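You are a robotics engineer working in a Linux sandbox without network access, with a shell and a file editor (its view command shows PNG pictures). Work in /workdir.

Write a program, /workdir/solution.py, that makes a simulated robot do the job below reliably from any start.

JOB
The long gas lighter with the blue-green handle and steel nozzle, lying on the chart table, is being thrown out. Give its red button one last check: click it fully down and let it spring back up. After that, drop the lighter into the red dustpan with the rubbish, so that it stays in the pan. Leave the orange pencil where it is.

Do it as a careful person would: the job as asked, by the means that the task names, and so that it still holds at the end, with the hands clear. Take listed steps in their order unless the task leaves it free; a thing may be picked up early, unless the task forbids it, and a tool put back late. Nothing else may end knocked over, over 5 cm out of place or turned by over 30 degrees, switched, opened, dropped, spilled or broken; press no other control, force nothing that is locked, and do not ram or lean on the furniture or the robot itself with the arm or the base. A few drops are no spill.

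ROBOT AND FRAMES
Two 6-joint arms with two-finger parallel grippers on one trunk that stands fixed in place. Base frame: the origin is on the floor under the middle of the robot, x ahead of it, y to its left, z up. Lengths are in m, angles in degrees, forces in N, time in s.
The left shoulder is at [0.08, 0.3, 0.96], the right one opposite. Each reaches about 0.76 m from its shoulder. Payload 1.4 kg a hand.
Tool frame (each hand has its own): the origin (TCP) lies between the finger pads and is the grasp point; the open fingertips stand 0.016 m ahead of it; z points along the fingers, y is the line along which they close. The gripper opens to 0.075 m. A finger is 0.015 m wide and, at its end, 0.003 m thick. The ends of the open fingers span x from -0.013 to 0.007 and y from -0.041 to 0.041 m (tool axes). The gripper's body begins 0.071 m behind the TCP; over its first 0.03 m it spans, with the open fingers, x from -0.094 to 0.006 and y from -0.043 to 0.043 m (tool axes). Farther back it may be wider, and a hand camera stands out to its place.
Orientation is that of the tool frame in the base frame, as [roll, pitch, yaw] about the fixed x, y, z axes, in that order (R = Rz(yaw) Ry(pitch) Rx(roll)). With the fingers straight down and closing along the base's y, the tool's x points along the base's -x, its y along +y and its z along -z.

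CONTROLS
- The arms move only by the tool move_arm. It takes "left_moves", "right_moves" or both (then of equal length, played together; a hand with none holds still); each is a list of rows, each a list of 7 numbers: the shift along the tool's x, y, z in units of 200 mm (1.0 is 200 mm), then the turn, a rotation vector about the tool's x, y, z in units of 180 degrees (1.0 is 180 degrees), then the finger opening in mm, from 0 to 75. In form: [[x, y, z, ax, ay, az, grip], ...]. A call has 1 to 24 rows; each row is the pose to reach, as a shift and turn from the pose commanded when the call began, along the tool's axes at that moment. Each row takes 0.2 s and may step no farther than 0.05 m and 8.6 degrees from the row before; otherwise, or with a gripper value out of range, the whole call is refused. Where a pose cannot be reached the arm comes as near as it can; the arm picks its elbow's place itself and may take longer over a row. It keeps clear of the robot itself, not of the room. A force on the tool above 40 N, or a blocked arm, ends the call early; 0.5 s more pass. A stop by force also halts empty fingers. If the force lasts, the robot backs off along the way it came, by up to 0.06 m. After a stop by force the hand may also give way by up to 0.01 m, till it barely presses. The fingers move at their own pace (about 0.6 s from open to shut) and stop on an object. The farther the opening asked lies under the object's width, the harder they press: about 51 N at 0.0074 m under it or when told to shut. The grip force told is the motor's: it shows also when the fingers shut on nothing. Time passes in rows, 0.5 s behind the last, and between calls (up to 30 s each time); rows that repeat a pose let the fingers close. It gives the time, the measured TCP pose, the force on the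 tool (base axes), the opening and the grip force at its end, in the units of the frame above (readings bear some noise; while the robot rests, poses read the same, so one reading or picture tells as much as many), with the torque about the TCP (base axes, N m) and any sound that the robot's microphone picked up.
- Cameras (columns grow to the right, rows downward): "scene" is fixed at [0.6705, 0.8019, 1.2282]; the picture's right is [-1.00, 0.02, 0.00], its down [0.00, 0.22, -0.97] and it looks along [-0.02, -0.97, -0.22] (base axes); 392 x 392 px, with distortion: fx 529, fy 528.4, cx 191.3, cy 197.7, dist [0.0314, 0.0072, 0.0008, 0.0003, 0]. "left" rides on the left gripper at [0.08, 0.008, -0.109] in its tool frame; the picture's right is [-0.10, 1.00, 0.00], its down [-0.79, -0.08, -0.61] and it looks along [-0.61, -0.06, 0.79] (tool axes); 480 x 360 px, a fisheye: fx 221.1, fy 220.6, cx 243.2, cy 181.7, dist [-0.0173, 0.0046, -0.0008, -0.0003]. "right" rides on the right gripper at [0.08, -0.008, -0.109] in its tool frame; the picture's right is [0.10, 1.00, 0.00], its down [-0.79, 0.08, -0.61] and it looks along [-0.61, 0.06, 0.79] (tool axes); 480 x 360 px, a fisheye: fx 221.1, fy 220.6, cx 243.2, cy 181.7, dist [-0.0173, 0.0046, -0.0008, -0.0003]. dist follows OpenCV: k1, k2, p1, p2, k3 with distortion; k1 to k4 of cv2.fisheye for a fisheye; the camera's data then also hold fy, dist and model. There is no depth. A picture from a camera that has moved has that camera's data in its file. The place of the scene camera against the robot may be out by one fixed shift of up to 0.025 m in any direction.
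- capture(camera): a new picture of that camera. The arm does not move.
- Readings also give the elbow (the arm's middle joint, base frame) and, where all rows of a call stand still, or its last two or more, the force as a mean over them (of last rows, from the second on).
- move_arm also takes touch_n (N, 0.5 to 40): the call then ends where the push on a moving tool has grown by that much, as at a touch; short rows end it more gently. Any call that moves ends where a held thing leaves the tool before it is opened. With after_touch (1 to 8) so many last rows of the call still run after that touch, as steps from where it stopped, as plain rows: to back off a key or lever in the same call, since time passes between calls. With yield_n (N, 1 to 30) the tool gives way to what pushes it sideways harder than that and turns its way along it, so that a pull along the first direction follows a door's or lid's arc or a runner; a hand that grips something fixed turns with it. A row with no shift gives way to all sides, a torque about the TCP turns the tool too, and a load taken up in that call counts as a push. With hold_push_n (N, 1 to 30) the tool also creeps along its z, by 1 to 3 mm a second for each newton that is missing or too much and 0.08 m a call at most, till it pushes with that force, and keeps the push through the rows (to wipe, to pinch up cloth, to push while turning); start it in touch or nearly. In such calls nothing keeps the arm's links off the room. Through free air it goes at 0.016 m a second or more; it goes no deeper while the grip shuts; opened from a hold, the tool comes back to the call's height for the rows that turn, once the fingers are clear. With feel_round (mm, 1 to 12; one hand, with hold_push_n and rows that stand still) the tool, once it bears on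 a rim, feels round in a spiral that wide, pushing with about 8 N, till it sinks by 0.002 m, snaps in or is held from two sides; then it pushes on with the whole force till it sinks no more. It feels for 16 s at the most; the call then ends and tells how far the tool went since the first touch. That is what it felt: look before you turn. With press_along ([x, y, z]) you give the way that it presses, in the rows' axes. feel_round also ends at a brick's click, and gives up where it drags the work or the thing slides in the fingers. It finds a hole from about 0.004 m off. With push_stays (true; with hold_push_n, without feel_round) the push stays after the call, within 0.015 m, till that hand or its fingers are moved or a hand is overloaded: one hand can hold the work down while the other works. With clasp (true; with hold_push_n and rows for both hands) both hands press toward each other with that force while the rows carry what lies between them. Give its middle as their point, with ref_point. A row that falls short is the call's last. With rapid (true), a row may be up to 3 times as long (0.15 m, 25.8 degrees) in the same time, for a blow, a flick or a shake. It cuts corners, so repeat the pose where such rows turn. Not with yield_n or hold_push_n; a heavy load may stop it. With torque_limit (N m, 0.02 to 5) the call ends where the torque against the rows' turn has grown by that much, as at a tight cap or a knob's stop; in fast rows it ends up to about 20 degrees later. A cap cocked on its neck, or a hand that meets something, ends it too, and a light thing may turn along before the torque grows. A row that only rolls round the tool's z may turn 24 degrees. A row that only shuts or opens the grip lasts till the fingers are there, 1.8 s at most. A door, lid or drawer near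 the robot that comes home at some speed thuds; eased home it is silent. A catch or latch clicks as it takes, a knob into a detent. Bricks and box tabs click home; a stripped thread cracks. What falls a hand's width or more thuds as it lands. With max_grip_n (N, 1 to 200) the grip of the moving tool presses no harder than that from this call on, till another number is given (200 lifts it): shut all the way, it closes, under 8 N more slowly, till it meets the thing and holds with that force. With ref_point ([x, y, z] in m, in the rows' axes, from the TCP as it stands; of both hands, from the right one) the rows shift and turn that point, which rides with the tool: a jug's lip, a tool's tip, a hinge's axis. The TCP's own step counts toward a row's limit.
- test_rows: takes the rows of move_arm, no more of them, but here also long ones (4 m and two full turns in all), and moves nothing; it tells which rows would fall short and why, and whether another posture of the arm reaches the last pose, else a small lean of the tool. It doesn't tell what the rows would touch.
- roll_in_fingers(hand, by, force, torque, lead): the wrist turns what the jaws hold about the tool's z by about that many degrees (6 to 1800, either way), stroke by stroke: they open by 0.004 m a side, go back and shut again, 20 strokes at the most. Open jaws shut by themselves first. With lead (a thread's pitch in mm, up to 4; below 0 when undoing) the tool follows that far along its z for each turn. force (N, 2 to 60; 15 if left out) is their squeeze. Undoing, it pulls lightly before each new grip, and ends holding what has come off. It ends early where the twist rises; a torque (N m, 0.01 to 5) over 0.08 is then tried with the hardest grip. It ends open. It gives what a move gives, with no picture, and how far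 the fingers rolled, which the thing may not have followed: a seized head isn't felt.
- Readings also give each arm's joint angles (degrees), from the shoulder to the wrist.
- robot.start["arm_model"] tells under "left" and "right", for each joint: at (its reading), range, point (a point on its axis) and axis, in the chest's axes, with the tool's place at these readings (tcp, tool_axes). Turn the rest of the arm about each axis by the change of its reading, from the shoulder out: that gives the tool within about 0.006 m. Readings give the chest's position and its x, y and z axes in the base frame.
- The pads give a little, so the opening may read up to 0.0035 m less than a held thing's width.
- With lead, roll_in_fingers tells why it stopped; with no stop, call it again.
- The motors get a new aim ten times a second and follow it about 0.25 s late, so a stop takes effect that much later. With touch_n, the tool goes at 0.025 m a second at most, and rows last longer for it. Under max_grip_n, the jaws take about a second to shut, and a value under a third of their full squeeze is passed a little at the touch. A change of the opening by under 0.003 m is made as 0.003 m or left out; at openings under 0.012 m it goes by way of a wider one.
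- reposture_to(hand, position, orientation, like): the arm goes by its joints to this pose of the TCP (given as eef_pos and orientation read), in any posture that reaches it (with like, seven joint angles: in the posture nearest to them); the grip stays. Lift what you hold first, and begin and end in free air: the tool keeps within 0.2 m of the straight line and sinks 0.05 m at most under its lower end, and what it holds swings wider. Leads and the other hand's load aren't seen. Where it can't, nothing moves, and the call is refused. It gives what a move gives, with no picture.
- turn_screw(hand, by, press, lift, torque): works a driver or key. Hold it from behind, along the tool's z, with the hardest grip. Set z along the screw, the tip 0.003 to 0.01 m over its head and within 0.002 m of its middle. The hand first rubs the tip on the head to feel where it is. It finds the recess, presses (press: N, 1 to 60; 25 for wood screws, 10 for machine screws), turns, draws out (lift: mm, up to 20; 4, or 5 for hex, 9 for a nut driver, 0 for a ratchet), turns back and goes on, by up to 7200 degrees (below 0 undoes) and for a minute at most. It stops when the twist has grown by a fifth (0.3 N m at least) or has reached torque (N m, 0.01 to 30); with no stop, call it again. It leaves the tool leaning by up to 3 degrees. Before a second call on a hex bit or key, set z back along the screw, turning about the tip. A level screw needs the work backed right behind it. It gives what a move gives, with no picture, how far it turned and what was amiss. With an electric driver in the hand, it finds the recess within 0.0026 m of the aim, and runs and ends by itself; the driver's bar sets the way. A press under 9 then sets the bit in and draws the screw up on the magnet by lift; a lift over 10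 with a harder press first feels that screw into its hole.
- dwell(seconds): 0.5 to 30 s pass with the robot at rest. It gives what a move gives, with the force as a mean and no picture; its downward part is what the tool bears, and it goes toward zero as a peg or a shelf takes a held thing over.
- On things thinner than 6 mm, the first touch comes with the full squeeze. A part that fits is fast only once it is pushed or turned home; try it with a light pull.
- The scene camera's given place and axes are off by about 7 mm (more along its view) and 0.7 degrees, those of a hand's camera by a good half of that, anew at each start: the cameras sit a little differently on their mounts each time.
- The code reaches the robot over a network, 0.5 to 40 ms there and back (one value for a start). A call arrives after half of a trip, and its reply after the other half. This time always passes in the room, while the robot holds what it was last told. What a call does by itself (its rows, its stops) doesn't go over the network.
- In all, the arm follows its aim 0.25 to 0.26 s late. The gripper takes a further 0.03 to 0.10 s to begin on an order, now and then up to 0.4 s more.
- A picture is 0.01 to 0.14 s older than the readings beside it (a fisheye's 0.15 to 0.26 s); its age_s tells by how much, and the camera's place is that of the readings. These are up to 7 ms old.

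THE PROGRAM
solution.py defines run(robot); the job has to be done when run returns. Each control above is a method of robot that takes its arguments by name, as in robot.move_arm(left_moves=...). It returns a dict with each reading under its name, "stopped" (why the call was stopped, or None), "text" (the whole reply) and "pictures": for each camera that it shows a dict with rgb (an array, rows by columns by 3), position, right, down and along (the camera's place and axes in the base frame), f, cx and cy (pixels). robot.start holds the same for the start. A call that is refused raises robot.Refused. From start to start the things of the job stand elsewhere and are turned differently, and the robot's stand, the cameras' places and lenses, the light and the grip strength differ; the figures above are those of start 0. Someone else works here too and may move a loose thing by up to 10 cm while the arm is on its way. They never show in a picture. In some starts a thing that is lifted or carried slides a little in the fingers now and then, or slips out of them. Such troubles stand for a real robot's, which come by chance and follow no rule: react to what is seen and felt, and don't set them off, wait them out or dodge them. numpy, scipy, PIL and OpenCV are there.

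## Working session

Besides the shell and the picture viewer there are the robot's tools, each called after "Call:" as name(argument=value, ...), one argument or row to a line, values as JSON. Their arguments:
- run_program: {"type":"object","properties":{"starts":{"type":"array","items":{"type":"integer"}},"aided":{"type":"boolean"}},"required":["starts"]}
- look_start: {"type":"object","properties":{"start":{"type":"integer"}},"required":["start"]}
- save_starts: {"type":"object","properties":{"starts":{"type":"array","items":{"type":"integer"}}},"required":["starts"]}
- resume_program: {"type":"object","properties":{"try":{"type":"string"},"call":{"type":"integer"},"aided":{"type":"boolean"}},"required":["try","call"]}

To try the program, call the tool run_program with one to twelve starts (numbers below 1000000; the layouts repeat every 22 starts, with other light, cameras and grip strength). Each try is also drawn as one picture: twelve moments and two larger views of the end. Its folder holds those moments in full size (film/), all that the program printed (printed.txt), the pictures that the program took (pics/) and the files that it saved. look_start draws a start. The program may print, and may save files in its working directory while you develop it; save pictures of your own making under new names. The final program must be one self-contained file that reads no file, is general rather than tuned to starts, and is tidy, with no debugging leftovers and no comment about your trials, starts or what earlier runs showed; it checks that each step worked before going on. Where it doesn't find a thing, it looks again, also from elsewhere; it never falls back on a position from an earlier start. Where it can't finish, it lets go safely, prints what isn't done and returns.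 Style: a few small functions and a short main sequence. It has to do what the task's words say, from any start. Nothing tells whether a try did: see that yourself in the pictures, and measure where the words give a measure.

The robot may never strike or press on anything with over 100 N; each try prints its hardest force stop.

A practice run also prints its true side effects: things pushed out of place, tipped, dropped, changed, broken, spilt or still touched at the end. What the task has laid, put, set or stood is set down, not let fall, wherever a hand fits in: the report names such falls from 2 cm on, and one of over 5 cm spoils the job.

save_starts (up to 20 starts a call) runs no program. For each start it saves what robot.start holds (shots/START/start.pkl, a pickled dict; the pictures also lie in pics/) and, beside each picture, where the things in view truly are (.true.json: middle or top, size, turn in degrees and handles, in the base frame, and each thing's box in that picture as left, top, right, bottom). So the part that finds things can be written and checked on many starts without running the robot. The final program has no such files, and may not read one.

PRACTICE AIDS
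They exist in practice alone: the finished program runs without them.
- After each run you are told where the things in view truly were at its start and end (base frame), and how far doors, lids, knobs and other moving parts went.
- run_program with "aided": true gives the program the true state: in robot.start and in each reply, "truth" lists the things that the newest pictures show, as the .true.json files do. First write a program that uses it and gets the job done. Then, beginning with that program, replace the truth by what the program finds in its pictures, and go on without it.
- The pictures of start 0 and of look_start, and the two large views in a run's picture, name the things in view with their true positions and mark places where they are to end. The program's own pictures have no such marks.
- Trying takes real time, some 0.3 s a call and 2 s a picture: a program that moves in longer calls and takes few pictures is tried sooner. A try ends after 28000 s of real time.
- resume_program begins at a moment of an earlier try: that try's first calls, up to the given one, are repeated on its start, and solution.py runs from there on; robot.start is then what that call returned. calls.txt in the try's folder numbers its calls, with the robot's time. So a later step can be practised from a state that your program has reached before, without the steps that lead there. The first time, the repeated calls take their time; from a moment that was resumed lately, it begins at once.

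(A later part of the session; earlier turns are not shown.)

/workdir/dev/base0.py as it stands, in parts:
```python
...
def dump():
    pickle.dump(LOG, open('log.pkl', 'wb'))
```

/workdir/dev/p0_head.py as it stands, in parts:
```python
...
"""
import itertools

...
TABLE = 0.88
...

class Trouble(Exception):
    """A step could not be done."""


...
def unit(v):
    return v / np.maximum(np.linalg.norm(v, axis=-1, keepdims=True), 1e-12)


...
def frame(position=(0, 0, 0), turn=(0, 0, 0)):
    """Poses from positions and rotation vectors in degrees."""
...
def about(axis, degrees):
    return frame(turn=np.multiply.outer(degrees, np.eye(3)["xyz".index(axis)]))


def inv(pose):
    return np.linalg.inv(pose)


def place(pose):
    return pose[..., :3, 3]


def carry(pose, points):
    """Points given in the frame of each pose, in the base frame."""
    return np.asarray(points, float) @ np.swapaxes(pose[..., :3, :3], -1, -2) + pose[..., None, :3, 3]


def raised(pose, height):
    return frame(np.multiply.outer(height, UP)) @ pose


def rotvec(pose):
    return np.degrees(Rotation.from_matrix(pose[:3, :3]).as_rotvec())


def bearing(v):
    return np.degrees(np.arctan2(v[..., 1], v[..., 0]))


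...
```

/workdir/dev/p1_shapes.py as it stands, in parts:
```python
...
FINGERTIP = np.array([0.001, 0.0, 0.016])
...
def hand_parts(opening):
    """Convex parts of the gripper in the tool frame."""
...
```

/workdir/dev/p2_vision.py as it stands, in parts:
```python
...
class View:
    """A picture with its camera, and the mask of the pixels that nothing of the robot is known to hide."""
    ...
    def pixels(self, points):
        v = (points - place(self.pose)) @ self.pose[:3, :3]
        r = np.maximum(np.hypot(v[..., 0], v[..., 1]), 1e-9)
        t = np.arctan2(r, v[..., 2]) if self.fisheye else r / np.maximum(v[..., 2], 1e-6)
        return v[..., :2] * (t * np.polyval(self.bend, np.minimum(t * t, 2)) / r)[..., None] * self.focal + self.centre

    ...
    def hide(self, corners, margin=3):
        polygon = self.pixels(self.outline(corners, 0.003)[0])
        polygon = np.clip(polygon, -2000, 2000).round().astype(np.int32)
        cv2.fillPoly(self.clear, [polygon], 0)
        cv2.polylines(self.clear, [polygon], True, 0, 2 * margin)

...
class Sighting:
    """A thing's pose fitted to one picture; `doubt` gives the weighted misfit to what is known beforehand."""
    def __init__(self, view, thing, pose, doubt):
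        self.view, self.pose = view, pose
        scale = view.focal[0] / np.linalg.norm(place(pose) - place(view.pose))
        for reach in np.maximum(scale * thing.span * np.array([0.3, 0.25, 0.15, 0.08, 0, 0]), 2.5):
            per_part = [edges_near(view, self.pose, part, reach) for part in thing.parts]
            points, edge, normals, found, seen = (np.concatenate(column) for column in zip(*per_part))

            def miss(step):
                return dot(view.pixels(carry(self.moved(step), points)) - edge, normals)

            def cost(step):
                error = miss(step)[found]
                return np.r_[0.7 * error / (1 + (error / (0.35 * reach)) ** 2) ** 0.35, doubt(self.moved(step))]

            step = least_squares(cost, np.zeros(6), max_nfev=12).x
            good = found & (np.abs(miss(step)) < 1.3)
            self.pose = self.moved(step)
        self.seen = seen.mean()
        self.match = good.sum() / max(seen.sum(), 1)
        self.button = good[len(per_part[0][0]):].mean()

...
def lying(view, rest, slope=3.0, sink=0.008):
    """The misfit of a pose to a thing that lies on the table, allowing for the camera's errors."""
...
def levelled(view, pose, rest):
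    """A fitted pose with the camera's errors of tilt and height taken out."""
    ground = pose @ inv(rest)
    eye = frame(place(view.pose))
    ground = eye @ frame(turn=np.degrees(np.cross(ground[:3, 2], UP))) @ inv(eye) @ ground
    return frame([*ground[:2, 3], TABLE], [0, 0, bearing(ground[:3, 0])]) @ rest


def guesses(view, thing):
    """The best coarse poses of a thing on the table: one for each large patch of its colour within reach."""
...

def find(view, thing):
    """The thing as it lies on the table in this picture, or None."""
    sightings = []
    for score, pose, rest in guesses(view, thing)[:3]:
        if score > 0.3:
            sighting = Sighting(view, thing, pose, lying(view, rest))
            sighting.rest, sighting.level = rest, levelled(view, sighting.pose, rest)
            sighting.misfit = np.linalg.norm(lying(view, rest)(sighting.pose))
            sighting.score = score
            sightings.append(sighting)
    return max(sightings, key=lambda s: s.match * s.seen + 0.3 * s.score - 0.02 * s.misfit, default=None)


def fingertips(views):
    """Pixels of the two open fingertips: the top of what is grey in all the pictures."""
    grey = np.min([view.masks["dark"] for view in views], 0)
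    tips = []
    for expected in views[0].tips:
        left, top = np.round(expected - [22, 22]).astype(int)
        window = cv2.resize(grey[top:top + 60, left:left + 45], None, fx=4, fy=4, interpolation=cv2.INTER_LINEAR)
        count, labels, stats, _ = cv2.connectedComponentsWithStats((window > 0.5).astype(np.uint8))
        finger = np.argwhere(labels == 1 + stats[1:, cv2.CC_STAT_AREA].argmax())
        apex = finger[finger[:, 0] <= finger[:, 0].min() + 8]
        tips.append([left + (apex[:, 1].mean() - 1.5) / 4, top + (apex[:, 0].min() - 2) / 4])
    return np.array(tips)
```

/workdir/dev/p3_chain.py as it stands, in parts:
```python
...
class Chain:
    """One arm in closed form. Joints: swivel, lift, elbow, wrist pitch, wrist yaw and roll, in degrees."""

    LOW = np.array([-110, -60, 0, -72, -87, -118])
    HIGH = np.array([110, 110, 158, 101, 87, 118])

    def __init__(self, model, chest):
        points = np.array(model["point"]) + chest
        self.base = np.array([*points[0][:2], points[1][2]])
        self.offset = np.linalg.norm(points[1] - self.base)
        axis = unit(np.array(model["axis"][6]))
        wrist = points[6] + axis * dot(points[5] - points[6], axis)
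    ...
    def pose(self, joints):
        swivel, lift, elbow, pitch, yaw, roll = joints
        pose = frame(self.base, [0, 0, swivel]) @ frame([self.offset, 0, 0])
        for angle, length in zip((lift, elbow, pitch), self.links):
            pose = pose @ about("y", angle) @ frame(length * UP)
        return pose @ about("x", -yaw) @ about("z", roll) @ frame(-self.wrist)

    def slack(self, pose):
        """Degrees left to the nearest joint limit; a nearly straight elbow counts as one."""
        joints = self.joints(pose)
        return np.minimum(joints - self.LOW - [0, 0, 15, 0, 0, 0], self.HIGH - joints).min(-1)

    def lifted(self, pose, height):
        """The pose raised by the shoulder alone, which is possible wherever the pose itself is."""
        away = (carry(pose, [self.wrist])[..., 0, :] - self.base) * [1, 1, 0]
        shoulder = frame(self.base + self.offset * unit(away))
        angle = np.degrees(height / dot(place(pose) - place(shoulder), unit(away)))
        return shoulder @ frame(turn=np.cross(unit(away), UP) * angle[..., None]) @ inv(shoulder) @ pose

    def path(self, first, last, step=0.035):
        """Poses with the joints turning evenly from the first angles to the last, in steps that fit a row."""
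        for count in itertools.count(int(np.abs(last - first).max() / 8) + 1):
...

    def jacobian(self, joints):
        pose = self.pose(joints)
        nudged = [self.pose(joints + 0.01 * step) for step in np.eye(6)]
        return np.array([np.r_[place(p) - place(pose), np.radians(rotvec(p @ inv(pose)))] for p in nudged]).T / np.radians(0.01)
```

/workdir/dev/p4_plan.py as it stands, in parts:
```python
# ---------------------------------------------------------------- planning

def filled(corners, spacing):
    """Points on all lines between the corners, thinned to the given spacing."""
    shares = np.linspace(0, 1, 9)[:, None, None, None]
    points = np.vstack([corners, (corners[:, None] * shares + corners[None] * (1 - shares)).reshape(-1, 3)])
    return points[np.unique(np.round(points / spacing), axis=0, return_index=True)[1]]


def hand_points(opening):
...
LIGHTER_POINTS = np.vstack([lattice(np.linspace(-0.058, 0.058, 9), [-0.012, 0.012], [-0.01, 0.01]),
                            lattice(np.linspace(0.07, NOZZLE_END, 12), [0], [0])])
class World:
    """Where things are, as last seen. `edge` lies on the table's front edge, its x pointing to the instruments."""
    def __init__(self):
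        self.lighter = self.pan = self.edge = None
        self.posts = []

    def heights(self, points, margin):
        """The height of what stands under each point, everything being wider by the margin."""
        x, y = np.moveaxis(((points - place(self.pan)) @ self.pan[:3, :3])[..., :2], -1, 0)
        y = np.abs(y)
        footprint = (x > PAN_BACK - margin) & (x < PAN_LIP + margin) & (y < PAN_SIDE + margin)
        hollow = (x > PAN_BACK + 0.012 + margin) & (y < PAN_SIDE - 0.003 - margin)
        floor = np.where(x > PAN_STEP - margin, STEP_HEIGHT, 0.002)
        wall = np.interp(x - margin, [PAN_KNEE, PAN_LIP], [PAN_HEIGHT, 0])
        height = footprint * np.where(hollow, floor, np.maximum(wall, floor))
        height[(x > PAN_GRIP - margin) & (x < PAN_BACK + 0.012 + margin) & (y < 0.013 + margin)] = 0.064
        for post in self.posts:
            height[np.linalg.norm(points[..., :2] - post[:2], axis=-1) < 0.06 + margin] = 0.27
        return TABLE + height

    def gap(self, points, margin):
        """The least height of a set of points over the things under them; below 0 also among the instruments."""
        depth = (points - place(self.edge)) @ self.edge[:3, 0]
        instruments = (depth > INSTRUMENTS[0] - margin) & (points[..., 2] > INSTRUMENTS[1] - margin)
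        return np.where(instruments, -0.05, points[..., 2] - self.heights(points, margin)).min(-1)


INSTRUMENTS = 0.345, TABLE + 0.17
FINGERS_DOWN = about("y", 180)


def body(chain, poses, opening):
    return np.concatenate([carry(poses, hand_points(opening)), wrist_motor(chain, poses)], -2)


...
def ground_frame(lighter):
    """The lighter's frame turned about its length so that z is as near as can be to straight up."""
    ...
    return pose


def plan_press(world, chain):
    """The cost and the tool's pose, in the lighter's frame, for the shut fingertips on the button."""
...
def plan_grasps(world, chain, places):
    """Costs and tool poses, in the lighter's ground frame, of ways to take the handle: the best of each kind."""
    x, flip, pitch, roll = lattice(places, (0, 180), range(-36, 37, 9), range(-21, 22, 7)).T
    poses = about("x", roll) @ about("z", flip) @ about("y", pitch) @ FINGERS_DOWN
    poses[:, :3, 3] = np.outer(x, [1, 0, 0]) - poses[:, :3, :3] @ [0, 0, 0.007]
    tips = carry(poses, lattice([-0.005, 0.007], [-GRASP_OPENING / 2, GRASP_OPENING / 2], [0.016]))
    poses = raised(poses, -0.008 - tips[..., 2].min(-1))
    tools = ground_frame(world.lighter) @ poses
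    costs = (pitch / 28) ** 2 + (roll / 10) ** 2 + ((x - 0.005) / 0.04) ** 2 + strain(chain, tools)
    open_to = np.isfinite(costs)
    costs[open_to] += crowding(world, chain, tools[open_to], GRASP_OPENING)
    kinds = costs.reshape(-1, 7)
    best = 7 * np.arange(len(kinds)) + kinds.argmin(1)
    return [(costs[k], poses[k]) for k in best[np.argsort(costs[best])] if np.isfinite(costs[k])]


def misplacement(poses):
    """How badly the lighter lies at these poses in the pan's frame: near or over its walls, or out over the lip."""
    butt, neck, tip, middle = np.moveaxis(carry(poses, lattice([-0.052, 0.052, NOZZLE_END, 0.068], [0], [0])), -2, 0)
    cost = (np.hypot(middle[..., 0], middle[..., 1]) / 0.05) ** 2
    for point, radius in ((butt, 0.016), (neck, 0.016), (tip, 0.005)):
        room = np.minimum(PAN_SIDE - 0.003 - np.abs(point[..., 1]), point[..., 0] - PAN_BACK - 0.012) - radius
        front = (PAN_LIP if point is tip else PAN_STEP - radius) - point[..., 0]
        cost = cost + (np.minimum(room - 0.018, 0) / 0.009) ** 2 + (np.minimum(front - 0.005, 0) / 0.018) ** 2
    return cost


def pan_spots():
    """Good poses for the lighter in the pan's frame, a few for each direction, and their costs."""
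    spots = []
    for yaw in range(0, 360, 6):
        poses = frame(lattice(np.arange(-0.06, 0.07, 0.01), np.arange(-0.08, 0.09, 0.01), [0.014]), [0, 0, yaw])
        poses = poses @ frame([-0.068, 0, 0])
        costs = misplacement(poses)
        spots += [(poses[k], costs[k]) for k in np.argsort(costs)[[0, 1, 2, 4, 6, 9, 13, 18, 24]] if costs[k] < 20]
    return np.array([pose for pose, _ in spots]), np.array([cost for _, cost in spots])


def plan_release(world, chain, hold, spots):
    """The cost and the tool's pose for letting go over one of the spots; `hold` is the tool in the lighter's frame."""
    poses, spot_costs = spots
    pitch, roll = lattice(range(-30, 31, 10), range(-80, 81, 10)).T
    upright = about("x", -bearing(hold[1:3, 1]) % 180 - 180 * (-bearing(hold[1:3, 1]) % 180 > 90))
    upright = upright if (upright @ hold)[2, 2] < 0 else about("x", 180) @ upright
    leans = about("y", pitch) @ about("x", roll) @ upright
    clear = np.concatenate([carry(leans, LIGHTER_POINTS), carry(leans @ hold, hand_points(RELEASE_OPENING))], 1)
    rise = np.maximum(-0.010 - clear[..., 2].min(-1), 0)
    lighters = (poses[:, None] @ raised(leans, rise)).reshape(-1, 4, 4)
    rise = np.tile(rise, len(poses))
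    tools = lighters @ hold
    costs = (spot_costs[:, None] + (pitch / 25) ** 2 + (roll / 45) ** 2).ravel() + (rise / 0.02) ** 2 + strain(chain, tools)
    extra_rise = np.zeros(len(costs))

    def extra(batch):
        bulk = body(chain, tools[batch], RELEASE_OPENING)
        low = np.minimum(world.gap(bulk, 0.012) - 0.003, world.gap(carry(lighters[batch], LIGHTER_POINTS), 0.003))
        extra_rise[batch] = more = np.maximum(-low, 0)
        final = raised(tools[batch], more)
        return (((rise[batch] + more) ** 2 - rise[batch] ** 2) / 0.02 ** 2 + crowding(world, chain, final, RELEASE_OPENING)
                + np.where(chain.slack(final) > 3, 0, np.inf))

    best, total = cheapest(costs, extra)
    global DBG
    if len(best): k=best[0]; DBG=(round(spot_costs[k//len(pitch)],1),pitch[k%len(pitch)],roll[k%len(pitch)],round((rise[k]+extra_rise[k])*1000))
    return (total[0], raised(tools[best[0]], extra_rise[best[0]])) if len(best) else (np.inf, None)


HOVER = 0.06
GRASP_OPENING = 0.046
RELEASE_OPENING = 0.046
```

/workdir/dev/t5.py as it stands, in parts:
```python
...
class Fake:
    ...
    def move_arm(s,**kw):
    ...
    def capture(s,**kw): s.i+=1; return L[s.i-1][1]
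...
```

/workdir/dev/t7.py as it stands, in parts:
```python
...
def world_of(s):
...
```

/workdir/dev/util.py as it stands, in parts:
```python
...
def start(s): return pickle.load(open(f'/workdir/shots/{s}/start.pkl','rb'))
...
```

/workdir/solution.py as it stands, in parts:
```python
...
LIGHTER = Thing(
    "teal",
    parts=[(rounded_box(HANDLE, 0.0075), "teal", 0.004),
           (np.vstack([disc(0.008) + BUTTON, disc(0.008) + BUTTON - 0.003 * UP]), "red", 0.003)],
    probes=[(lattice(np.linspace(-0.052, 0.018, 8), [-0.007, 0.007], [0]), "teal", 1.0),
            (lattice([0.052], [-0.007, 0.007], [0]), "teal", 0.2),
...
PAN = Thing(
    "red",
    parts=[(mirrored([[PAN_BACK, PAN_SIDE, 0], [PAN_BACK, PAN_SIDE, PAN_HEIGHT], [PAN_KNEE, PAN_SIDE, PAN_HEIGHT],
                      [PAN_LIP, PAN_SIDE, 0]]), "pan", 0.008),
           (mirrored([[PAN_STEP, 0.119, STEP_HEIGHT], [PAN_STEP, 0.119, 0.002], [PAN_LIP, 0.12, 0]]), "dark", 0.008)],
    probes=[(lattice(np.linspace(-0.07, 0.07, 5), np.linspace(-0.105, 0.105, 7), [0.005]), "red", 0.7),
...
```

View /workdir/runs/006_start1/film.png

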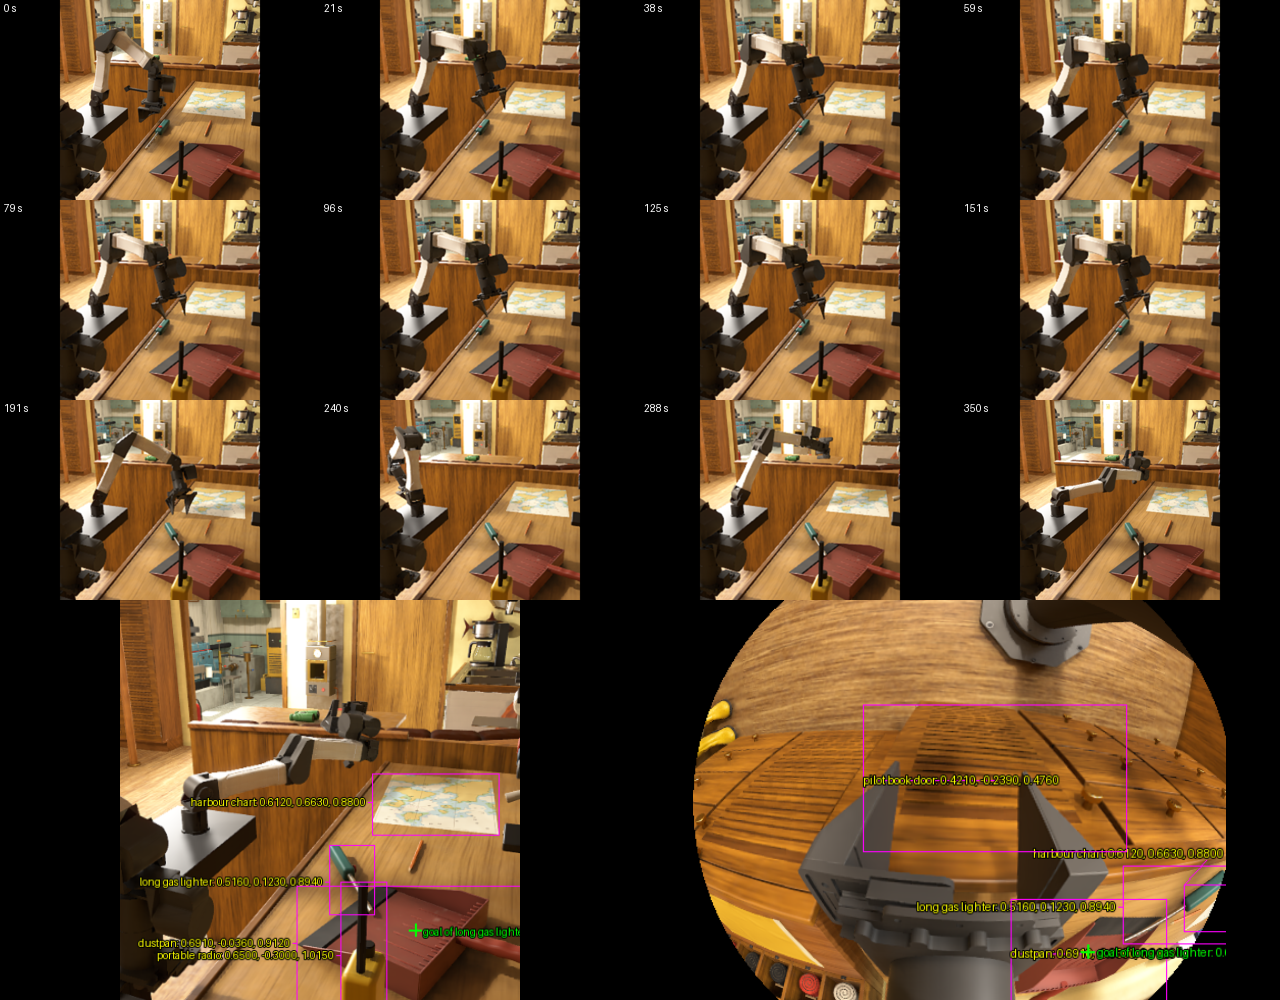

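```bash
cd /workdir/dev && python - <<'EOF'
s=open('p3_chain.py').read()
s=s.replace('''    def lifted(self''','''    def nearest(self, pose):
        """The joints for a pose; if it is out of reach, those that keep its place and come closest in turn."""
        joints = self.joints(pose)
        if self.slack(pose) > 0:
            return joints

        def miss(angles):
            error = inv(pose) @ self.pose(angles)
            return np.r_[1000 * place(error), rotvec(error)]

        return least_squares(miss, np.clip(joints, self.LOW + 1, self.HIGH - 1), bounds=(self.LOW, self.HIGH)).x

    def lifted(self''')
s=s.replace("LOW = np.array([-110, -60, 0,","LOW = np.array([-110, -60, 15,")
s=s.replace('''        """Degrees left to the nearest joint limit; a nearly straight elbow counts as one."""''','''        """Degrees left to the nearest joint limit; a nearly straight elbow counts as one."""''')
s=s.replace("joints - self.LOW - [0, 0, 15, 0, 0, 0], ","joints - self.LOW, ")
a=s.index("    def jacobian")
s=s[:a]+'''    def sinking(self, joints):
        """How far the fingertips sink for each joint's turn, in metres a radian."""
        heights = [carry(self.pose(joints + step), [FINGERTIP])[0, 2] for step in 0.01 * np.eye(7, 6)]
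        return (heights[6] - np.array(heights[:6])) / np.radians(0.01)


'''
open('p3_chain.py','w').write(s)

s=open('p4_plan.py').read()
s=s.replace('''# ---------------------------------------------------------------- planning

''','''# ---------------------------------------------------------------- planning

FINGERS_DOWN = about("y", 180)
HOVER = 0.06
JAWS_APART = 0.046
INSTRUMENT_DEPTH, INSTRUMENT_HEIGHT = 0.345, TABLE + 0.17


''')
s=s.replace('''INSTRUMENTS = 0.345, TABLE + 0.17
FINGERS_DOWN = about("y", 180)


''','').replace('INSTRUMENTS[0]','INSTRUMENT_DEPTH').replace('INSTRUMENTS[1]','INSTRUMENT_HEIGHT')
s=s[:s.index('HOVER = 0.06\nGRASP_OPENING')].replace('GRASP_OPENING','JAWS_APART').replace('RELEASE_OPENING','JAWS_APART')
a=s.index('    upright = about("x", -bearing'); b=s.index('    clear = np.concatenate')
s=s[:a]+'    leans = about("y", pitch) @ about("x", roll)\n'+s[b:]
s=s.replace('''    global DBG
    if len(best): k=best[0]; DBG=(round(spot_costs[k//len(pitch)],1),pitch[k%len(pitch)],roll[k%len(pitch)],round((rise[k]+extra_rise[k])*1000))
''','''    if len(best): k=best[0]; globals()['DBG']=[float(x) for x in (round(spot_costs[k//len(pitch)],1),pitch[k%len(pitch)],roll[k%len(pitch)],round((rise[k]+extra_rise[k])*1000))] #dbg
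''')
s=s.replace('''def misplacement''','''def gripped(grasp):
    """The tool in the lighter's frame once the pads lie flat on the handle, with z on the side of the wrist."""
    lighter = inv(grasp)
    x = unit(lighter[:3, 0] * [1, 0, 1])
    z = np.cross(x, [0, 1, 0]) * -np.sign(x[0])
    lighter[:3] = np.transpose([x, np.cross(z, x), z, place(lighter) * [1, 0, 1]])
    return inv(lighter)


def misplacement''')
open('p4_plan.py','w').write(s)
EOF
cat > p5_arm.py <<'EOF'
# ---------------------------------------------------------------- the arms

class Arm:
    """One arm with its gripper and camera. `aim` holds the joints as commanded, `joints` as read."""

    PLAY = np.array([0.15, 0.55, 0.4, 0.3, 0.2, 0.2])
    STIFFNESS = np.array([70, 70, 70, 30, 10, 10])
    OPEN_TIPS = np.array([[0.0065, -0.0394, 0.016], [0.0065, 0.0394, 0.016]])

    def __init__(self, robot, name):
        self.robot, self.name = robot, name
        self.chain = Chain(robot.start["arm_model"][name], np.array(robot.start["chest position"]))
        self.read(robot.start)
        self.opening, self.aim, self.load = 0.075, self.joints, None
        self.mount = inv(self.pose) @ View(robot.start["pictures"][name]).pose

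    def read(self, reply):
        turn = Rotation.from_euler("xyz", reply[f"{self.name}_orientation"], degrees=True)
        self.pose = frame(reply[f"{self.name}_eef_pos"], np.degrees(turn.as_rotvec()))
        self.joints = self.chain.joints(self.pose)
        self.force = np.array(reply[f"{self.name}_wrist_force"])
        self.width = reply[f"{self.name}_gripper_width"]
        self.stopped = reply.get("stopped")
        LOG.append(('read', self.name, {k: v for k, v in reply.items() if k != 'pictures'})) #dbg

    def play(self, poses):
        """Shift the command as from the first of these poses to the others, till the arm is stopped."""
        for first in range(0, len(poses) - 1, 24):
            steps = inv(poses[first]) @ poses[first + 1:first + 25]
            rows = [np.r_[place(step) / 0.2, rotvec(step) / 180, 1000 * self.opening].tolist() for step in steps]
            self.read(self.robot.move_arm(**{f"{self.name}_moves": rows}))
            if self.stopped:
                self.aim = self.joints
                note('STOPPED', self.stopped) #dbg
                return

    def command(self, joints, step=0.035):
        poses, self.aim = self.chain.path(self.aim, joints, step), joints
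        self.play(poses)

    def move(self, goal, step=0.035):
        """Go to a pose, taking up the play that friction leaves in each joint."""
        error = self.chain.nearest(goal) - self.joints
        lag = np.clip(self.aim - self.joints, -self.PLAY, self.PLAY)
        self.aim = self.joints + lag
        self.command(self.joints + error + np.where(np.abs(error) > 0.1, np.sign(error) * self.PLAY, lag), step)
        if self.stopped:
            raise Trouble(f"the {self.name} arm was stopped ({self.stopped})")

    def settle(self, goal, within=0.002, tries=3):
        for _ in range(tries):
            self.move(goal, 0.015)
            if np.linalg.norm(place(self.pose) - place(goal)) < within:
                break
        note('settle', _, 1000 * (place(self.pose) - place(goal)), 'slack', round(float(self.chain.slack(goal)))) #dbg

    def fingers(self, opening):
        self.opening = opening
        self.play(np.array([np.eye(4)] * 3))

    def look(self):
        self.read(self.robot.dwell(seconds=0.5))
        return self.view(self.robot.capture(camera=self.name)["pictures"][self.name])

    def view(self, picture):
        view = View(picture)
        view.pose, view.tool = self.pose @ self.mount, self.pose
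        for part in hand_parts(self.width):
            view.hide(carry(self.pose, part))
        LOG.append(('view', self.name, picture, view.pose, self.pose, self.width)) #dbg
        return view

    def calibrate(self, views):
        """Shift the camera's mount so that the open fingertips lie where the pictures show them."""
        view, tips = views[0], carry(views[0].tool, self.OPEN_TIPS)
        seen = fingertips(views, view.pixels(tips))
        fit = least_squares(lambda mm: (view.pixels(tips - view.pose[:3, :3] @ mm / 1000) - seen).ravel(), np.zeros(3))
        note('calib', self.name, fit.x, fit.fun) #dbg
        if np.abs(fit.fun).max() < 1.5 and np.linalg.norm(fit.x) < 25:
            self.mount = self.mount @ frame(fit.x / 1000)

    def lookout(self, inward):
        """A pose high and close to the body from which the camera sees the table."""
        swivel = frame(self.chain.base, [0, 0, -inward * np.sign(self.chain.base[1])])
        return swivel @ frame([0.35, 0, 0.16], [0, -32, 0]) @ FINGERS_DOWN


EOF
sed -i 's/^def fingertips(views):/def fingertips(views, expected_pixels):/; s/for expected in views\[0\].tips:/for expected in expected_pixels:/' p2_vision.py
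cat > t12.py <<'EOF'
exec(open('t7.py').read().split("if __name__")[0])
LOG=[]
class R: pass
for s in (0,1,3,5,8,11,16):
    r=R(); r.start=start(s); w=world_of(s)
    print(s,'edge',place(w.edge)[:2],bearing(w.edge[:3,0]),'lighter',place(w.lighter)[:2],bearing(w.lighter[:3,0]),'pan',place(w.pan)[:2],bearing(w.pan[:3,0]),w.posts)
    for h in ('left','right'):
        a=Arm(r,h); o=[]
        for inward in (-25,0,20,45):
            P=a.lookout(inward); b=body(a.chain,P,0.075); o.append(round(float(((b-place(w.edge))@w.edge[:3,0]).max()),2))
        print('   ',h,place(a.pose),a.joints.round(),'depth',o,a.chain.joints(P).round())
EOF
python t12.py
```

```text
0 edge [0.458 0.11 ] 0.0 lighter [0.4888 0.166 ] -83.0 pan [0.702  0.0405] 171.0 [array([ 0.7  , -0.3  ,  1.015])]
    left [0.3977 0.2977 0.8856] [-0. 27. 79. 74. -0.  0.] depth [-0.0, 0.01, 0.01, -0.07] [-45.   4.  56.  87.   0.  -0.]
    right [ 0.3974 -0.2991  0.8846] [-0. 27. 80. 73.  0. -0.] depth [-0.0, 0.01, 0.01, -0.07] [45.  4. 56. 87.  0. -0.]
1 edge [0.408 0.11 ] 0.0 lighter [0.436  0.2095] -89.99999999999999 pan [ 0.6515 -0.0232] 162.0 [array([ 0.65 , -0.3  ,  1.015])]
    left [0.3079 0.3002 0.8858] [  0.   8. 104.  67.  -0.   0.] depth [0.05, 0.06, 0.06, -0.02] [-45.   4.  56.  87.  -0.   0.]
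    right [ 0.3081 -0.3007  0.8849] [ -0.   8. 104.  67.   0.  -0.] depth [0.05, 0.06, 0.06, -0.02] [45.  4. 56. 87. -0.  0.]
3 edge [ 0.4017 -0.2457] -45.00000000000001 lighter [ 0.5835 -0.1913] -66.0 pan [ 0.5367 -0.5983] -135.0 []
    left [0.3973 0.3013 0.8858] [ 0. 27. 80. 74.  0.  0.] depth [-0.43, -0.3, -0.23, -0.22] [-45.   4.  56.  87.  -0.   0.]
    right [ 0.3005 -0.2437  0.8844] [ 11.   8. 105.  67.   0.  11.] depth [0.2, 0.13, 0.02, -0.14] [45.  4. 56. 87.  0. -0.]
5 edge [0.2817 0.3657] 45.00000000000001 lighter [0.3798 0.6456] -123.00000000000001 pan [0.5955 0.5246] 62.0 []
    left [0.1587 0.5329 0.9809] [59.  1. 90. 90. -0. 58.] depth [0.2, 0.13, 0.02, -0.14] [-45.   4.  56.  87.   0.  -0.]
    right [ 0.3978 -0.3003  0.8844] [-0. 27. 79. 74.  0. -0.] depth [-0.43, -0.3, -0.23, -0.22] [45.  4. 56. 87.  0. -0.]
8 edge [0.458 0.06 ] 0.0 lighter [0.6103 0.2651] 169.0 pan [ 0.7116 -0.0804] -31.0 [array([ 0.7  , -0.35 ,  1.015])]
    left [0.3972 0.3004 0.8857] [-0. 27. 79. 74.  1.  0.] depth [-0.0, 0.01, 0.01, -0.07] [-45.   4.  56.  87.   0.  -0.]
    right [ 0.3979 -0.301   0.8845] [-0. 27. 80. 73.  1. -0.] depth [-0.0, 0.01, 0.01, -0.07] [45.  4. 56. 87. -0.  0.]
11 edge [0.408 0.06 ] 0.0 lighter [0.5506 0.2623] 163.0 pan [ 0.699  -0.0935] -89.99999999999999 [array([ 0.65 , -0.35 ,  1.015])]
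    left [0.3053 0.2996 0.8847] [ -0.   8. 105.  68.   0.   0.] depth [0.05, 0.06, 0.06, -0.02] [-45.   4.  56.  87.   0.  -0.]
    right [ 0.3064 -0.2995  0.8845] [  0.   8. 105.  67.   0.  -0.] depth [0.05, 0.06, 0.06, -0.02] [45.  4. 56. 87. -0.  0.]
16 edge [0.458 0.01 ] 0.0 lighter [0.6576 0.1343] 152.0 pan [ 0.6529 -0.1727] -29.999999999999996 [array([ 0.7  , -0.4  ,  1.015])]
    left [0.3986 0.3025 0.886 ] [ 0. 27. 79. 74.  0.  0.] depth [-0.0, 0.01, 0.01, -0.07] [-45.   4.  56.  87.   0.  -0.]
    right [ 0.3966 -0.3026  0.8841] [-0. 27. 80. 74. -0. -0.] depth [-0.0, 0.01, 0.01, -0.07] [45.  4. 56. 87. -0.  0.]
```

```bash
cd /workdir/dev && python - <<'EOF'
s=open('p2_vision.py').read()
a=s.index('def find(view, thing):'); b=s.index('def fingertips')
s=s[:a]+'''def find(view, thing):
    """The thing as it lies on the table in this picture, or None."""
    sightings = []
    for score, pose, rest in guesses(view, thing)[:3]:
        if score > 0.6:
            sighting = Sighting(view, thing, pose, lying(view, rest))
            sighting.level = levelled(view, sighting.pose, rest)
            misfit = np.linalg.norm(lying(view, rest)(sighting.pose))
            sighting.merit = sighting.match * sighting.seen + 0.3 * score + 0.1 * sighting.detail - 0.02 * misfit
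            sighting.dbg = (round(float(score), 2), round(float(misfit), 1), [r is rest for r in thing.rests].index(True)) #dbg
            if sighting.match > 0.6 and sighting.seen > 0.45:
                sightings.append(sighting)
    best = max(sightings, key=lambda s: s.merit, default=None) #dbg
    note('find', thing.colour, best and (best.match, best.seen, best.detail, best.merit, best.dbg, 1000 * place(best.level), bearing(best.level[:3, 0]))) #dbg
    return max(sightings, key=lambda sighting: sighting.merit, default=None)


def track(view, thing, pose, shift=0.008, turn=3.0):
    """The thing near a known pose, or None."""
    def doubt(other):
        change = inv(pose) @ other
        return np.r_[place(change) / shift, rotvec(change) / turn]

    sighting = Sighting(view, thing, pose, doubt)
    note('track', thing.colour, sighting.match, sighting.seen, sighting.detail, 1000 * place(inv(pose) @ sighting.pose), rotvec(inv(pose) @ sighting.pose)) #dbg
    LOG.append(('fit', thing.colour, sighting.pose)) #dbg
    return sighting if sighting.match > 0.6 and sighting.seen > 0.2 else None


'''+s[b:]
s=s.replace("self.button = good","self.detail = good")
open('p2_vision.py','w').write(s)
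s=open('p0_head.py').read()
if 'def apart' not in s:
    s=s.replace('''def bearing(v)''','''def alike(pose, other, shift, turn):
    change = inv(pose) @ other
    return np.linalg.norm(place(change)) < shift and np.linalg.norm(rotvec(change)) < turn


def bearing(v)''')
s=s.replace('''class Trouble''','''LOG = [] #dbg
def fmt(x): #dbg
    if isinstance(x, (tuple, list)): return '(' + ' '.join(map(fmt, x)) + ')' #dbg
    if isinstance(x, np.ndarray): return np.array2string(x, precision=1, suppress_small=True, max_line_width=200) #dbg
    return f'{x:.2f}' if isinstance(x, (float, np.floating)) else str(x) #dbg
def note(*a): LOG.append(('note', ' '.join(map(fmt, a)))) #dbg
class Trouble''')
open('p0_head.py','w').write(s)
EOF
cat > p7_job.py <<'EOF'
# ---------------------------------------------------------------- getting about

def travel(arm, world, goal):
    """Go to a pose by the lowest way that keeps the hand and its load clear of everything."""
    chain, routes = arm.chain, []
    retracted = arm.lookout((place(arm.pose) + place(goal)) / 2)
    for via, rise in itertools.product(([], [retracted]), (0, 0.025, 0.05, 0.08, 0.12)):
        stops = [chain.lifted(arm.pose, rise), *via, chain.lifted(goal, rise)]
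        joints = [chain.nearest(stop) for stop in stops]
        poses = np.vstack([chain.path(first, last) for first, last in zip(joints, joints[1:])])
        room = world.gap(body(chain, poses, arm.opening), 0.015).min() - 0.04
        if arm.load is not None:
            room = min(room, world.gap(carry(poses @ inv(arm.load), LIGHTER_POINTS), 0.015).min() - 0.025)
        routes.append((room, stops if rise else stops[1:-1]))
        if room > 0:
            break
    room, stops = max(routes, key=lambda route: route[0])
    note('travel', arm.name, len(routes), room, chain.nearest(goal)) #dbg
    for stop in stops + [goal]:
        arm.move(stop)


def park(arm, world):
    if not alike(arm.pose, arm.parking, 0.04, 10):
        travel(arm, world, arm.parking)


def get_ready(arms, world):
    """Raise the hands, set their cameras right and take in the room."""
    views = []
    for arm in arms:
        first = arm.view(arm.robot.start["pictures"][arm.name])
        arm.move(raised(arm.pose, 0.06))
        arm.move(arm.lookout(world.middle()))
        view = arm.look()
        arm.calibrate([view, first])
        view.pose = arm.pose @ arm.mount
        views.append(view)
        arm.move(arm.parking)
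    map_room(views, world)
    survey(arms, world, views)


def overviews(arms, world):
    """Pictures of the table from one place after another."""
    for turn in (0, 30, -30):
        for arm in sorted(arms, key=lambda arm: np.linalg.norm(arm.chain.base - world.middle())):
            for other in arms:
                if other is not arm:
                    park(other, world)
            travel(arm, world, arm.lookout(world.middle(), turn))
            yield arm.look()
    for arm in arms:
        park(arm, world)
    yield View(arms[0].robot.capture(camera="scene")["pictures"]["scene"])


def survey(arms, world, views=()):
    """Find the lighter and the pan, looking from more places till both are seen well."""
    best = {}
    for batch in itertools.chain([views], ([view] for view in overviews(arms, world))):
        for view, thing in itertools.product(batch, (LIGHTER, PAN)):
            sighting = find(view, thing)
            if sighting and (thing not in best or sighting.merit > best[thing].merit):
                best[thing] = sighting
                world.set(thing, sighting.level)
        if len(best) == 2 and min(sighting.merit for sighting in best.values()) > 1:
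            return
    if len(best) < 2:
        raise Trouble("the lighter or the pan is nowhere to be seen")


def line_up(arms, world, planner):
    """Bring a hand over the lighter, planning anew till it lies where the plan has it."""
    for _ in range(4):
        arm, offset, opening = planner(arms, world)
        planned = world.lighter
        for other in arms:
            if other is not arm:
                park(other, world)
        arm.fingers(opening)
        travel(arm, world, arm.chain.lifted(planned @ offset, HOVER + 0.02))
        view = arm.look()
        lighter, pan = find(view, LIGHTER), find(view, PAN)
        if not lighter:
            break
        world.lighter = lighter.level
        if pan and pan.merit > 0.9:
            world.pan = pan.level
        if alike(planned, world.lighter, 0.02, 7):
            return arm, offset, lighter.pose
    raise Trouble("the lighter is not where it was")


def descend(arm, lighter, offset, heights):
    """Come down towards a pose in the lighter's frame, aiming anew from a picture at each height."""
    for height in heights:
        arm.settle(arm.chain.lifted(lighter @ offset, height))
        sighting = track(arm.look(), LIGHTER, lighter)
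        if not sighting:
            raise Trouble("the lighter has moved")
        lighter = sighting.pose
        note('tip', height, 1000 * carry(inv(lighter) @ arm.pose, [FINGERTIP])[0], 'want', 1000 * carry(offset, [FINGERTIP])[0]) #dbg
    return lighter


# ---------------------------------------------------------------- the click

def choose_press(arms, world):
    cost, offset, arm = min(((*plan_press(world, arm.chain), arm) for arm in arms), key=lambda plan: plan[0])
    if offset is None:
        raise Trouble("the button is out of reach")
    note('PRESS plan', arm.name, cost, 'tilt', np.degrees(np.arccos(-offset[2, 2])), 'yaw', bearing(-offset[:3, 0])) #dbg
    return arm, offset, 0


def bear_down(arm):
    """Press straight down with rising force, by bending each joint as such a force would. True if it got there."""
    rest, bend = arm.aim, np.degrees(arm.chain.sinking(arm.joints) / arm.STIFFNESS)
    newtons = 0
    while newtons < 60 and arm.force[2] < PRESS_FORCE and not arm.stopped:
        newtons += np.clip(PRESS_FORCE + 1 - arm.force[2], 2, 7)
        arm.command(rest + newtons * bend, 0.008)
        note('bear', newtons, arm.force, 1000 * place(arm.pose)) #dbg
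    reached = newtons < 60
    arm.robot.capture(camera='scene') #dbg
    view = arm.look()
    track(view, LIGHTER, DBG_L) #dbg
    arm.command(rest, 0.015)
    return reached


PRESS_FORCE = 32


def click(arms, world):
    arm, offset, lighter = line_up(arms, world, choose_press)
    lighter = descend(arm, lighter, offset, (0.035, 0.016))
    arm.settle(arm.chain.lifted(lighter @ offset, 0.016))
    arm.move(raised(lighter @ offset, -0.003), 0.005)
    s = track(arm.look(), LIGHTER, lighter); note('CONTACT', s and 1000 * (carry(inv(s.pose) @ arm.pose, [FINGERTIP])[0] - carry(offset, [FINGERTIP])[0]), 1000 * (carry(inv(lighter) @ arm.pose, [FINGERTIP])[0] - carry(offset, [FINGERTIP])[0]), arm.force); globals()['DBG_L'] = lighter #dbg
    pressed = bear_down(arm)
    arm.move(raised(arm.pose, 0.02), 0.01)
    arm.move(arm.chain.lifted(arm.pose, HOVER))
    if not pressed:
        raise Trouble("the button did not go down")


# ---------------------------------------------------------------- the disposal

def choose_grasp(arms, world):
    """The grasp that is best together with the way of letting go that it leads to."""
    best = np.inf, None, None
    places = (-0.03, 0.005, 0.035) if world.lighter[2, 2] > 0.8 else (-0.03, -0.005)
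    for arm in arms:
        for cost, grasp in plan_grasps(world, arm.chain, places):
            if cost < best[0]:
                cost += plan_release(world, arm.chain, gripped(grasp))[0]
                if cost < best[0]: keep = DBG, np.degrees(np.arccos(-grasp[2, 2])), 1000 * grasp[0, 3] #dbg
                best = min(best, (cost, arm, grasp), key=lambda plan: plan[0])
    cost, arm, grasp = best
    if arm is None:
        raise Trouble("no hand can bring the lighter to the pan")
    note('GRASP plan', arm.name, cost, keep) #dbg
    return arm, inv(world.lighter) @ ground_frame(world.lighter) @ grasp, JAWS_APART


def holding(arm):
    return arm.opening == 0 and 0.018 < arm.width < 0.036


def check_hold(arm, view):
    """Measure how the lighter sits in the fingers."""
    if not holding(arm):
        arm.load = None
        raise Trouble("the lighter is not in the fingers")
    hinge = frame([0, 0, 0.005])
    starts = (arm.pose @ hinge @ about("y", pitch) @ inv(arm.held @ hinge) for pitch in (0, -20, 20))
    sightings = filter(None, [track(view, LIGHTER, pose, 0.008, 5.0) for pose in starts])
    sighting = max(sightings, key=lambda sighting: sighting.match, default=None)
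    if sighting:
        arm.held = inv(sighting.pose) @ arm.pose
    arm.load = gripped(arm.held)
    note('hold', arm.width * 1000, 1000 * place(arm.load), rotvec(arm.load @ inv(FINGERS_DOWN))) #dbg


def pick_up(arms, world):
    arm, offset, lighter = line_up(arms, world, choose_grasp)
    lighter = descend(arm, lighter, offset, (0.04, 0.012))
    arm.settle(lighter @ offset)
    arm.held = inv(lighter) @ arm.pose
    note('before grip', 1000 * place(arm.held), 1000 * place(offset), arm.force) #dbg
    arm.fingers(0)
    arm.move(arm.chain.lifted(arm.pose, 0.04), 0.015)
    check_hold(arm, arm.look())
    return arm


def deliver(arm, world):
    for _ in range(4):
        cost, goal = plan_release(world, arm.chain, arm.load)
        if goal is None:
            raise Trouble("the pan is out of reach")
        note('RELEASE plan', cost, DBG, 'tilt', np.degrees(np.arccos(-goal[2, 2]))) #dbg
        load, planned = arm.load, world.pan
        travel(arm, world, arm.chain.lifted(goal, HOVER))
        view = arm.look()
        check_hold(arm, view)
        view.hide(carry(arm.pose @ inv(arm.held), LIGHTER.parts[0][0]))
        pan = find(view, PAN)
        if pan:
            world.pan = pan.level
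        if alike(load, arm.load, 0.008, 8) and alike(planned, world.pan, 0.02, 7):
            break
    goal = (pan.pose if pan else world.pan) @ inv(planned) @ goal
    arm.settle(arm.chain.lifted(goal, 0.02), 0.004, 2)
    arm.settle(goal, 0.004, 2)
    arm.robot.capture(camera='scene'); arm.look() #dbg
    arm.fingers(JAWS_APART)
    arm.load = None
    arm.robot.capture(camera='scene') #dbg
    arm.move(arm.chain.lifted(arm.pose @ frame([0, 0, -0.03]), 0.02), 0.01)
    arm.move(arm.chain.lifted(arm.pose, HOVER))


def throw_out(arms, world):
    deliver(pick_up(arms, world), world)
    survey(arms, world)
    note('RESULT', misplacement(inv(world.pan) @ world.lighter), 1000 * place(inv(world.pan) @ world.lighter), bearing((inv(world.pan) @ world.lighter)[:3, 0])) #dbg


def run(robot):
    arms, world = [Arm(robot, name) for name in ("left", "right")], World()
    get_ready(arms, world)
    click(arms, world)
    throw_out(arms, world)
EOF
cat > p6_room.py <<'EOF'
def map_room(views, world):
    T = {t['name']: t for e in LOG if e[0] == 'read' for t in e[2].get('truth', [])}
    T.update({t['name']: t for t in ROBOT.start['truth']})
    c = np.array(T['top navigation drawer']['centre']); n = -unit(np.array(T['top navigation drawer']['axis']))
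    world.edge = frame(c - n * (.631 - .458), [0, 0, bearing(n)])
    world.posts = [np.array(T['portable radio']['centre'])] if 'portable radio' in T else []


EOF
cat > p9_debug.py <<'EOF'


_run = run
def run(robot):
    import pickle, traceback, time
    globals()['ROBOT'] = robot
    t0 = time.process_time()
    try:
        _run(robot)
    except Exception:
        note(traceback.format_exc()); print(traceback.format_exc()[-600:])
    pickle.dump(LOG, open('log.pkl', 'wb'))
    open('notes.txt', 'w').write('\n'.join(e[1] for e in LOG if e[0] == 'note') + '\n')
    print('cpu', round(time.process_time() - t0))
EOF
python - <<'EOF'
s=open('p4_plan.py').read()
s=s.replace('''        self.posts = []

''','''        self.posts = []

    def set(self, thing, pose):
        setattr(self, "lighter" if thing is LIGHTER else "pan", pose)

    def middle(self):
        known = [place(pose) for pose in (self.lighter, self.pan) if pose is not None]
        return np.mean(known or [[0.7, 0, TABLE]], 0)

''',1)
s=s.replace('''        x, y = np.moveaxis(((points - place(self.pan))''','''        if self.pan is None:
            return np.full(points.shape[:-1], TABLE + 0.064)
        x, y = np.moveaxis(((points - place(self.pan))''')
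s=s.replace('def pan_spots():','@functools.cache\ndef pan_spots():')
s=s.replace('def plan_release(world, chain, hold, spots):','def plan_release(world, chain, hold):').replace('    poses, spot_costs = spots\n','    poses, spot_costs = pan_spots()\n    poses = world.pan @ poses\n')
open('p4_plan.py','w').write(s)
s=open('p0_head.py').read(); s=s.replace('import itertools','import functools\nimport itertools'); open('p0_head.py','w').write(s)
s=open('p5_arm.py').read()
a=s.index('    def lookout')
s=s[:a]+'''    def lookout(self, target, turn=0, reach=0.35):
        """A pose high and close to the body from which the camera sees the table round a target."""
        swivel = frame(self.chain.base, [0, 0, np.clip(bearing(target - self.chain.base) + turn, -55, 55)])
        return swivel @ frame([reach, 0, 0.16], [0, -32, 0]) @ FINGERS_DOWN


'''
s=s.replace('''        self.mount = inv(self.pose)''','''        self.parking = self.lookout(self.chain.base * [1, 2, 1] + [0.8, 0, 0], reach=0.26)
        self.mount = inv(self.pose)''')
open('p5_arm.py','w').write(s)
EOF
cat > build.sh <<'EOF'
#!/bin/bash
cd /workdir/dev
if [ "$1" = final ]; then cat p[0-8]_*.py | grep -v '#dbg$' > ../solution.py; else cat p[0-9]_*.py > ../solution.py; fi
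python -m py_compile ../solution.py && wc -l ../solution.py
EOF
chmod +x build.sh; ./build.sh; python -V
```

```text
1012 ../solution.py
Python 3.13.15
```

Call:
run_program(
  starts=[0],
  aided=true,
)

```text
start 0: the program ran to its end; ended at 81 s after 78 calls; force stops 0; side effects: none; picture: runs/007_start0/film.png
truly, at the start (base frame, m): lighter button middle [0.492, 0.131, 0.909], slid to -0.0 (shut 0.0, open 0.003); long gas lighter middle [0.497, 0.099, 0.892], turned -83.0 degrees; dustpan middle [0.743, 0.034, 0.912], turned 171.0 degrees; pilot book door latch middle [0.455, -0.158, 0.84], turned to 0.0 degrees (shut 0.0, open 90.0); chart pencil middle [0.7, 0.319, 0.884], turned -90.0 degrees; portable radio middle [0.7, -0.3, 1.015], turned -90.0 degrees; top navigation drawer middle [0.631, 0.11, 0.724], slid to 0.0 (shut 0.0, open 0.336); pilot book door middle [0.471, -0.239, 0.476], turned to 0.0 degrees (shut 0.0, open 105.0); harbour chart middle [0.65, 0.64, 0.88], its own corners [[0.489, 0.842, 0.88], [0.511, 0.422, 0.88], [0.811, 0.438, 0.881], [0.789, 0.858, 0.88]], 100% lying open; top chart drawer middle [0.628, 0.63, 0.743], slid to 0.0 (shut 0.0, open 0.336)
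truly, at the end (base frame, m): lighter button middle [0.7, 0.045, 0.913], slid to -0.0 (shut 0.0, open 0.003); long gas lighter middle [0.674, 0.026, 0.896], turned -143.0 degrees; dustpan middle [0.743, 0.035, 0.912], turned 171.0 degrees; pilot book door latch middle [0.455, -0.158, 0.84], turned to 0.0 degrees (shut 0.0, open 90.0); chart pencil middle [0.7, 0.319, 0.884], turned -90.0 degrees; portable radio middle [0.7, -0.3, 1.015], turned -90.0 degrees
truly, parts that move: lighter button slides from 0 (shut) to 3 (open) mm: -0 at the start, -0 to 3 on the way, -0 at the end; pilot book door latch turns from 0 (shut) to 90 (open) degrees: 0 at the start, 0 to 0 on the way, 0 at the end; top navigation drawer slides from 0 (shut) to 336 (open) mm: 0 at the start, 0 to 0 on the way, 0 at the end; pilot book door turns from 0 (shut) to 105 (open) degrees: 0 at the start, 0 to 0 on the way, 0 at the end; top chart drawer slides from 0 (shut) to 336 (open) mm: 0 at the start, 0 to 0 on the way, 0 at the end; plotter clear button slides from 0 (shut) to 3 (open) mm: -0 at the start, -0 to -0 on the way, -0 at the end; plotter mark button slides from 0 (shut) to 3 (open) mm: -0 at the start, -0 to -0 on the way, -0 at the end; plotter power button slides from 0 (shut) to 3 (open) mm: -0 at the start, -0 to -0 on the way, -0 at the end
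cpu 6
```

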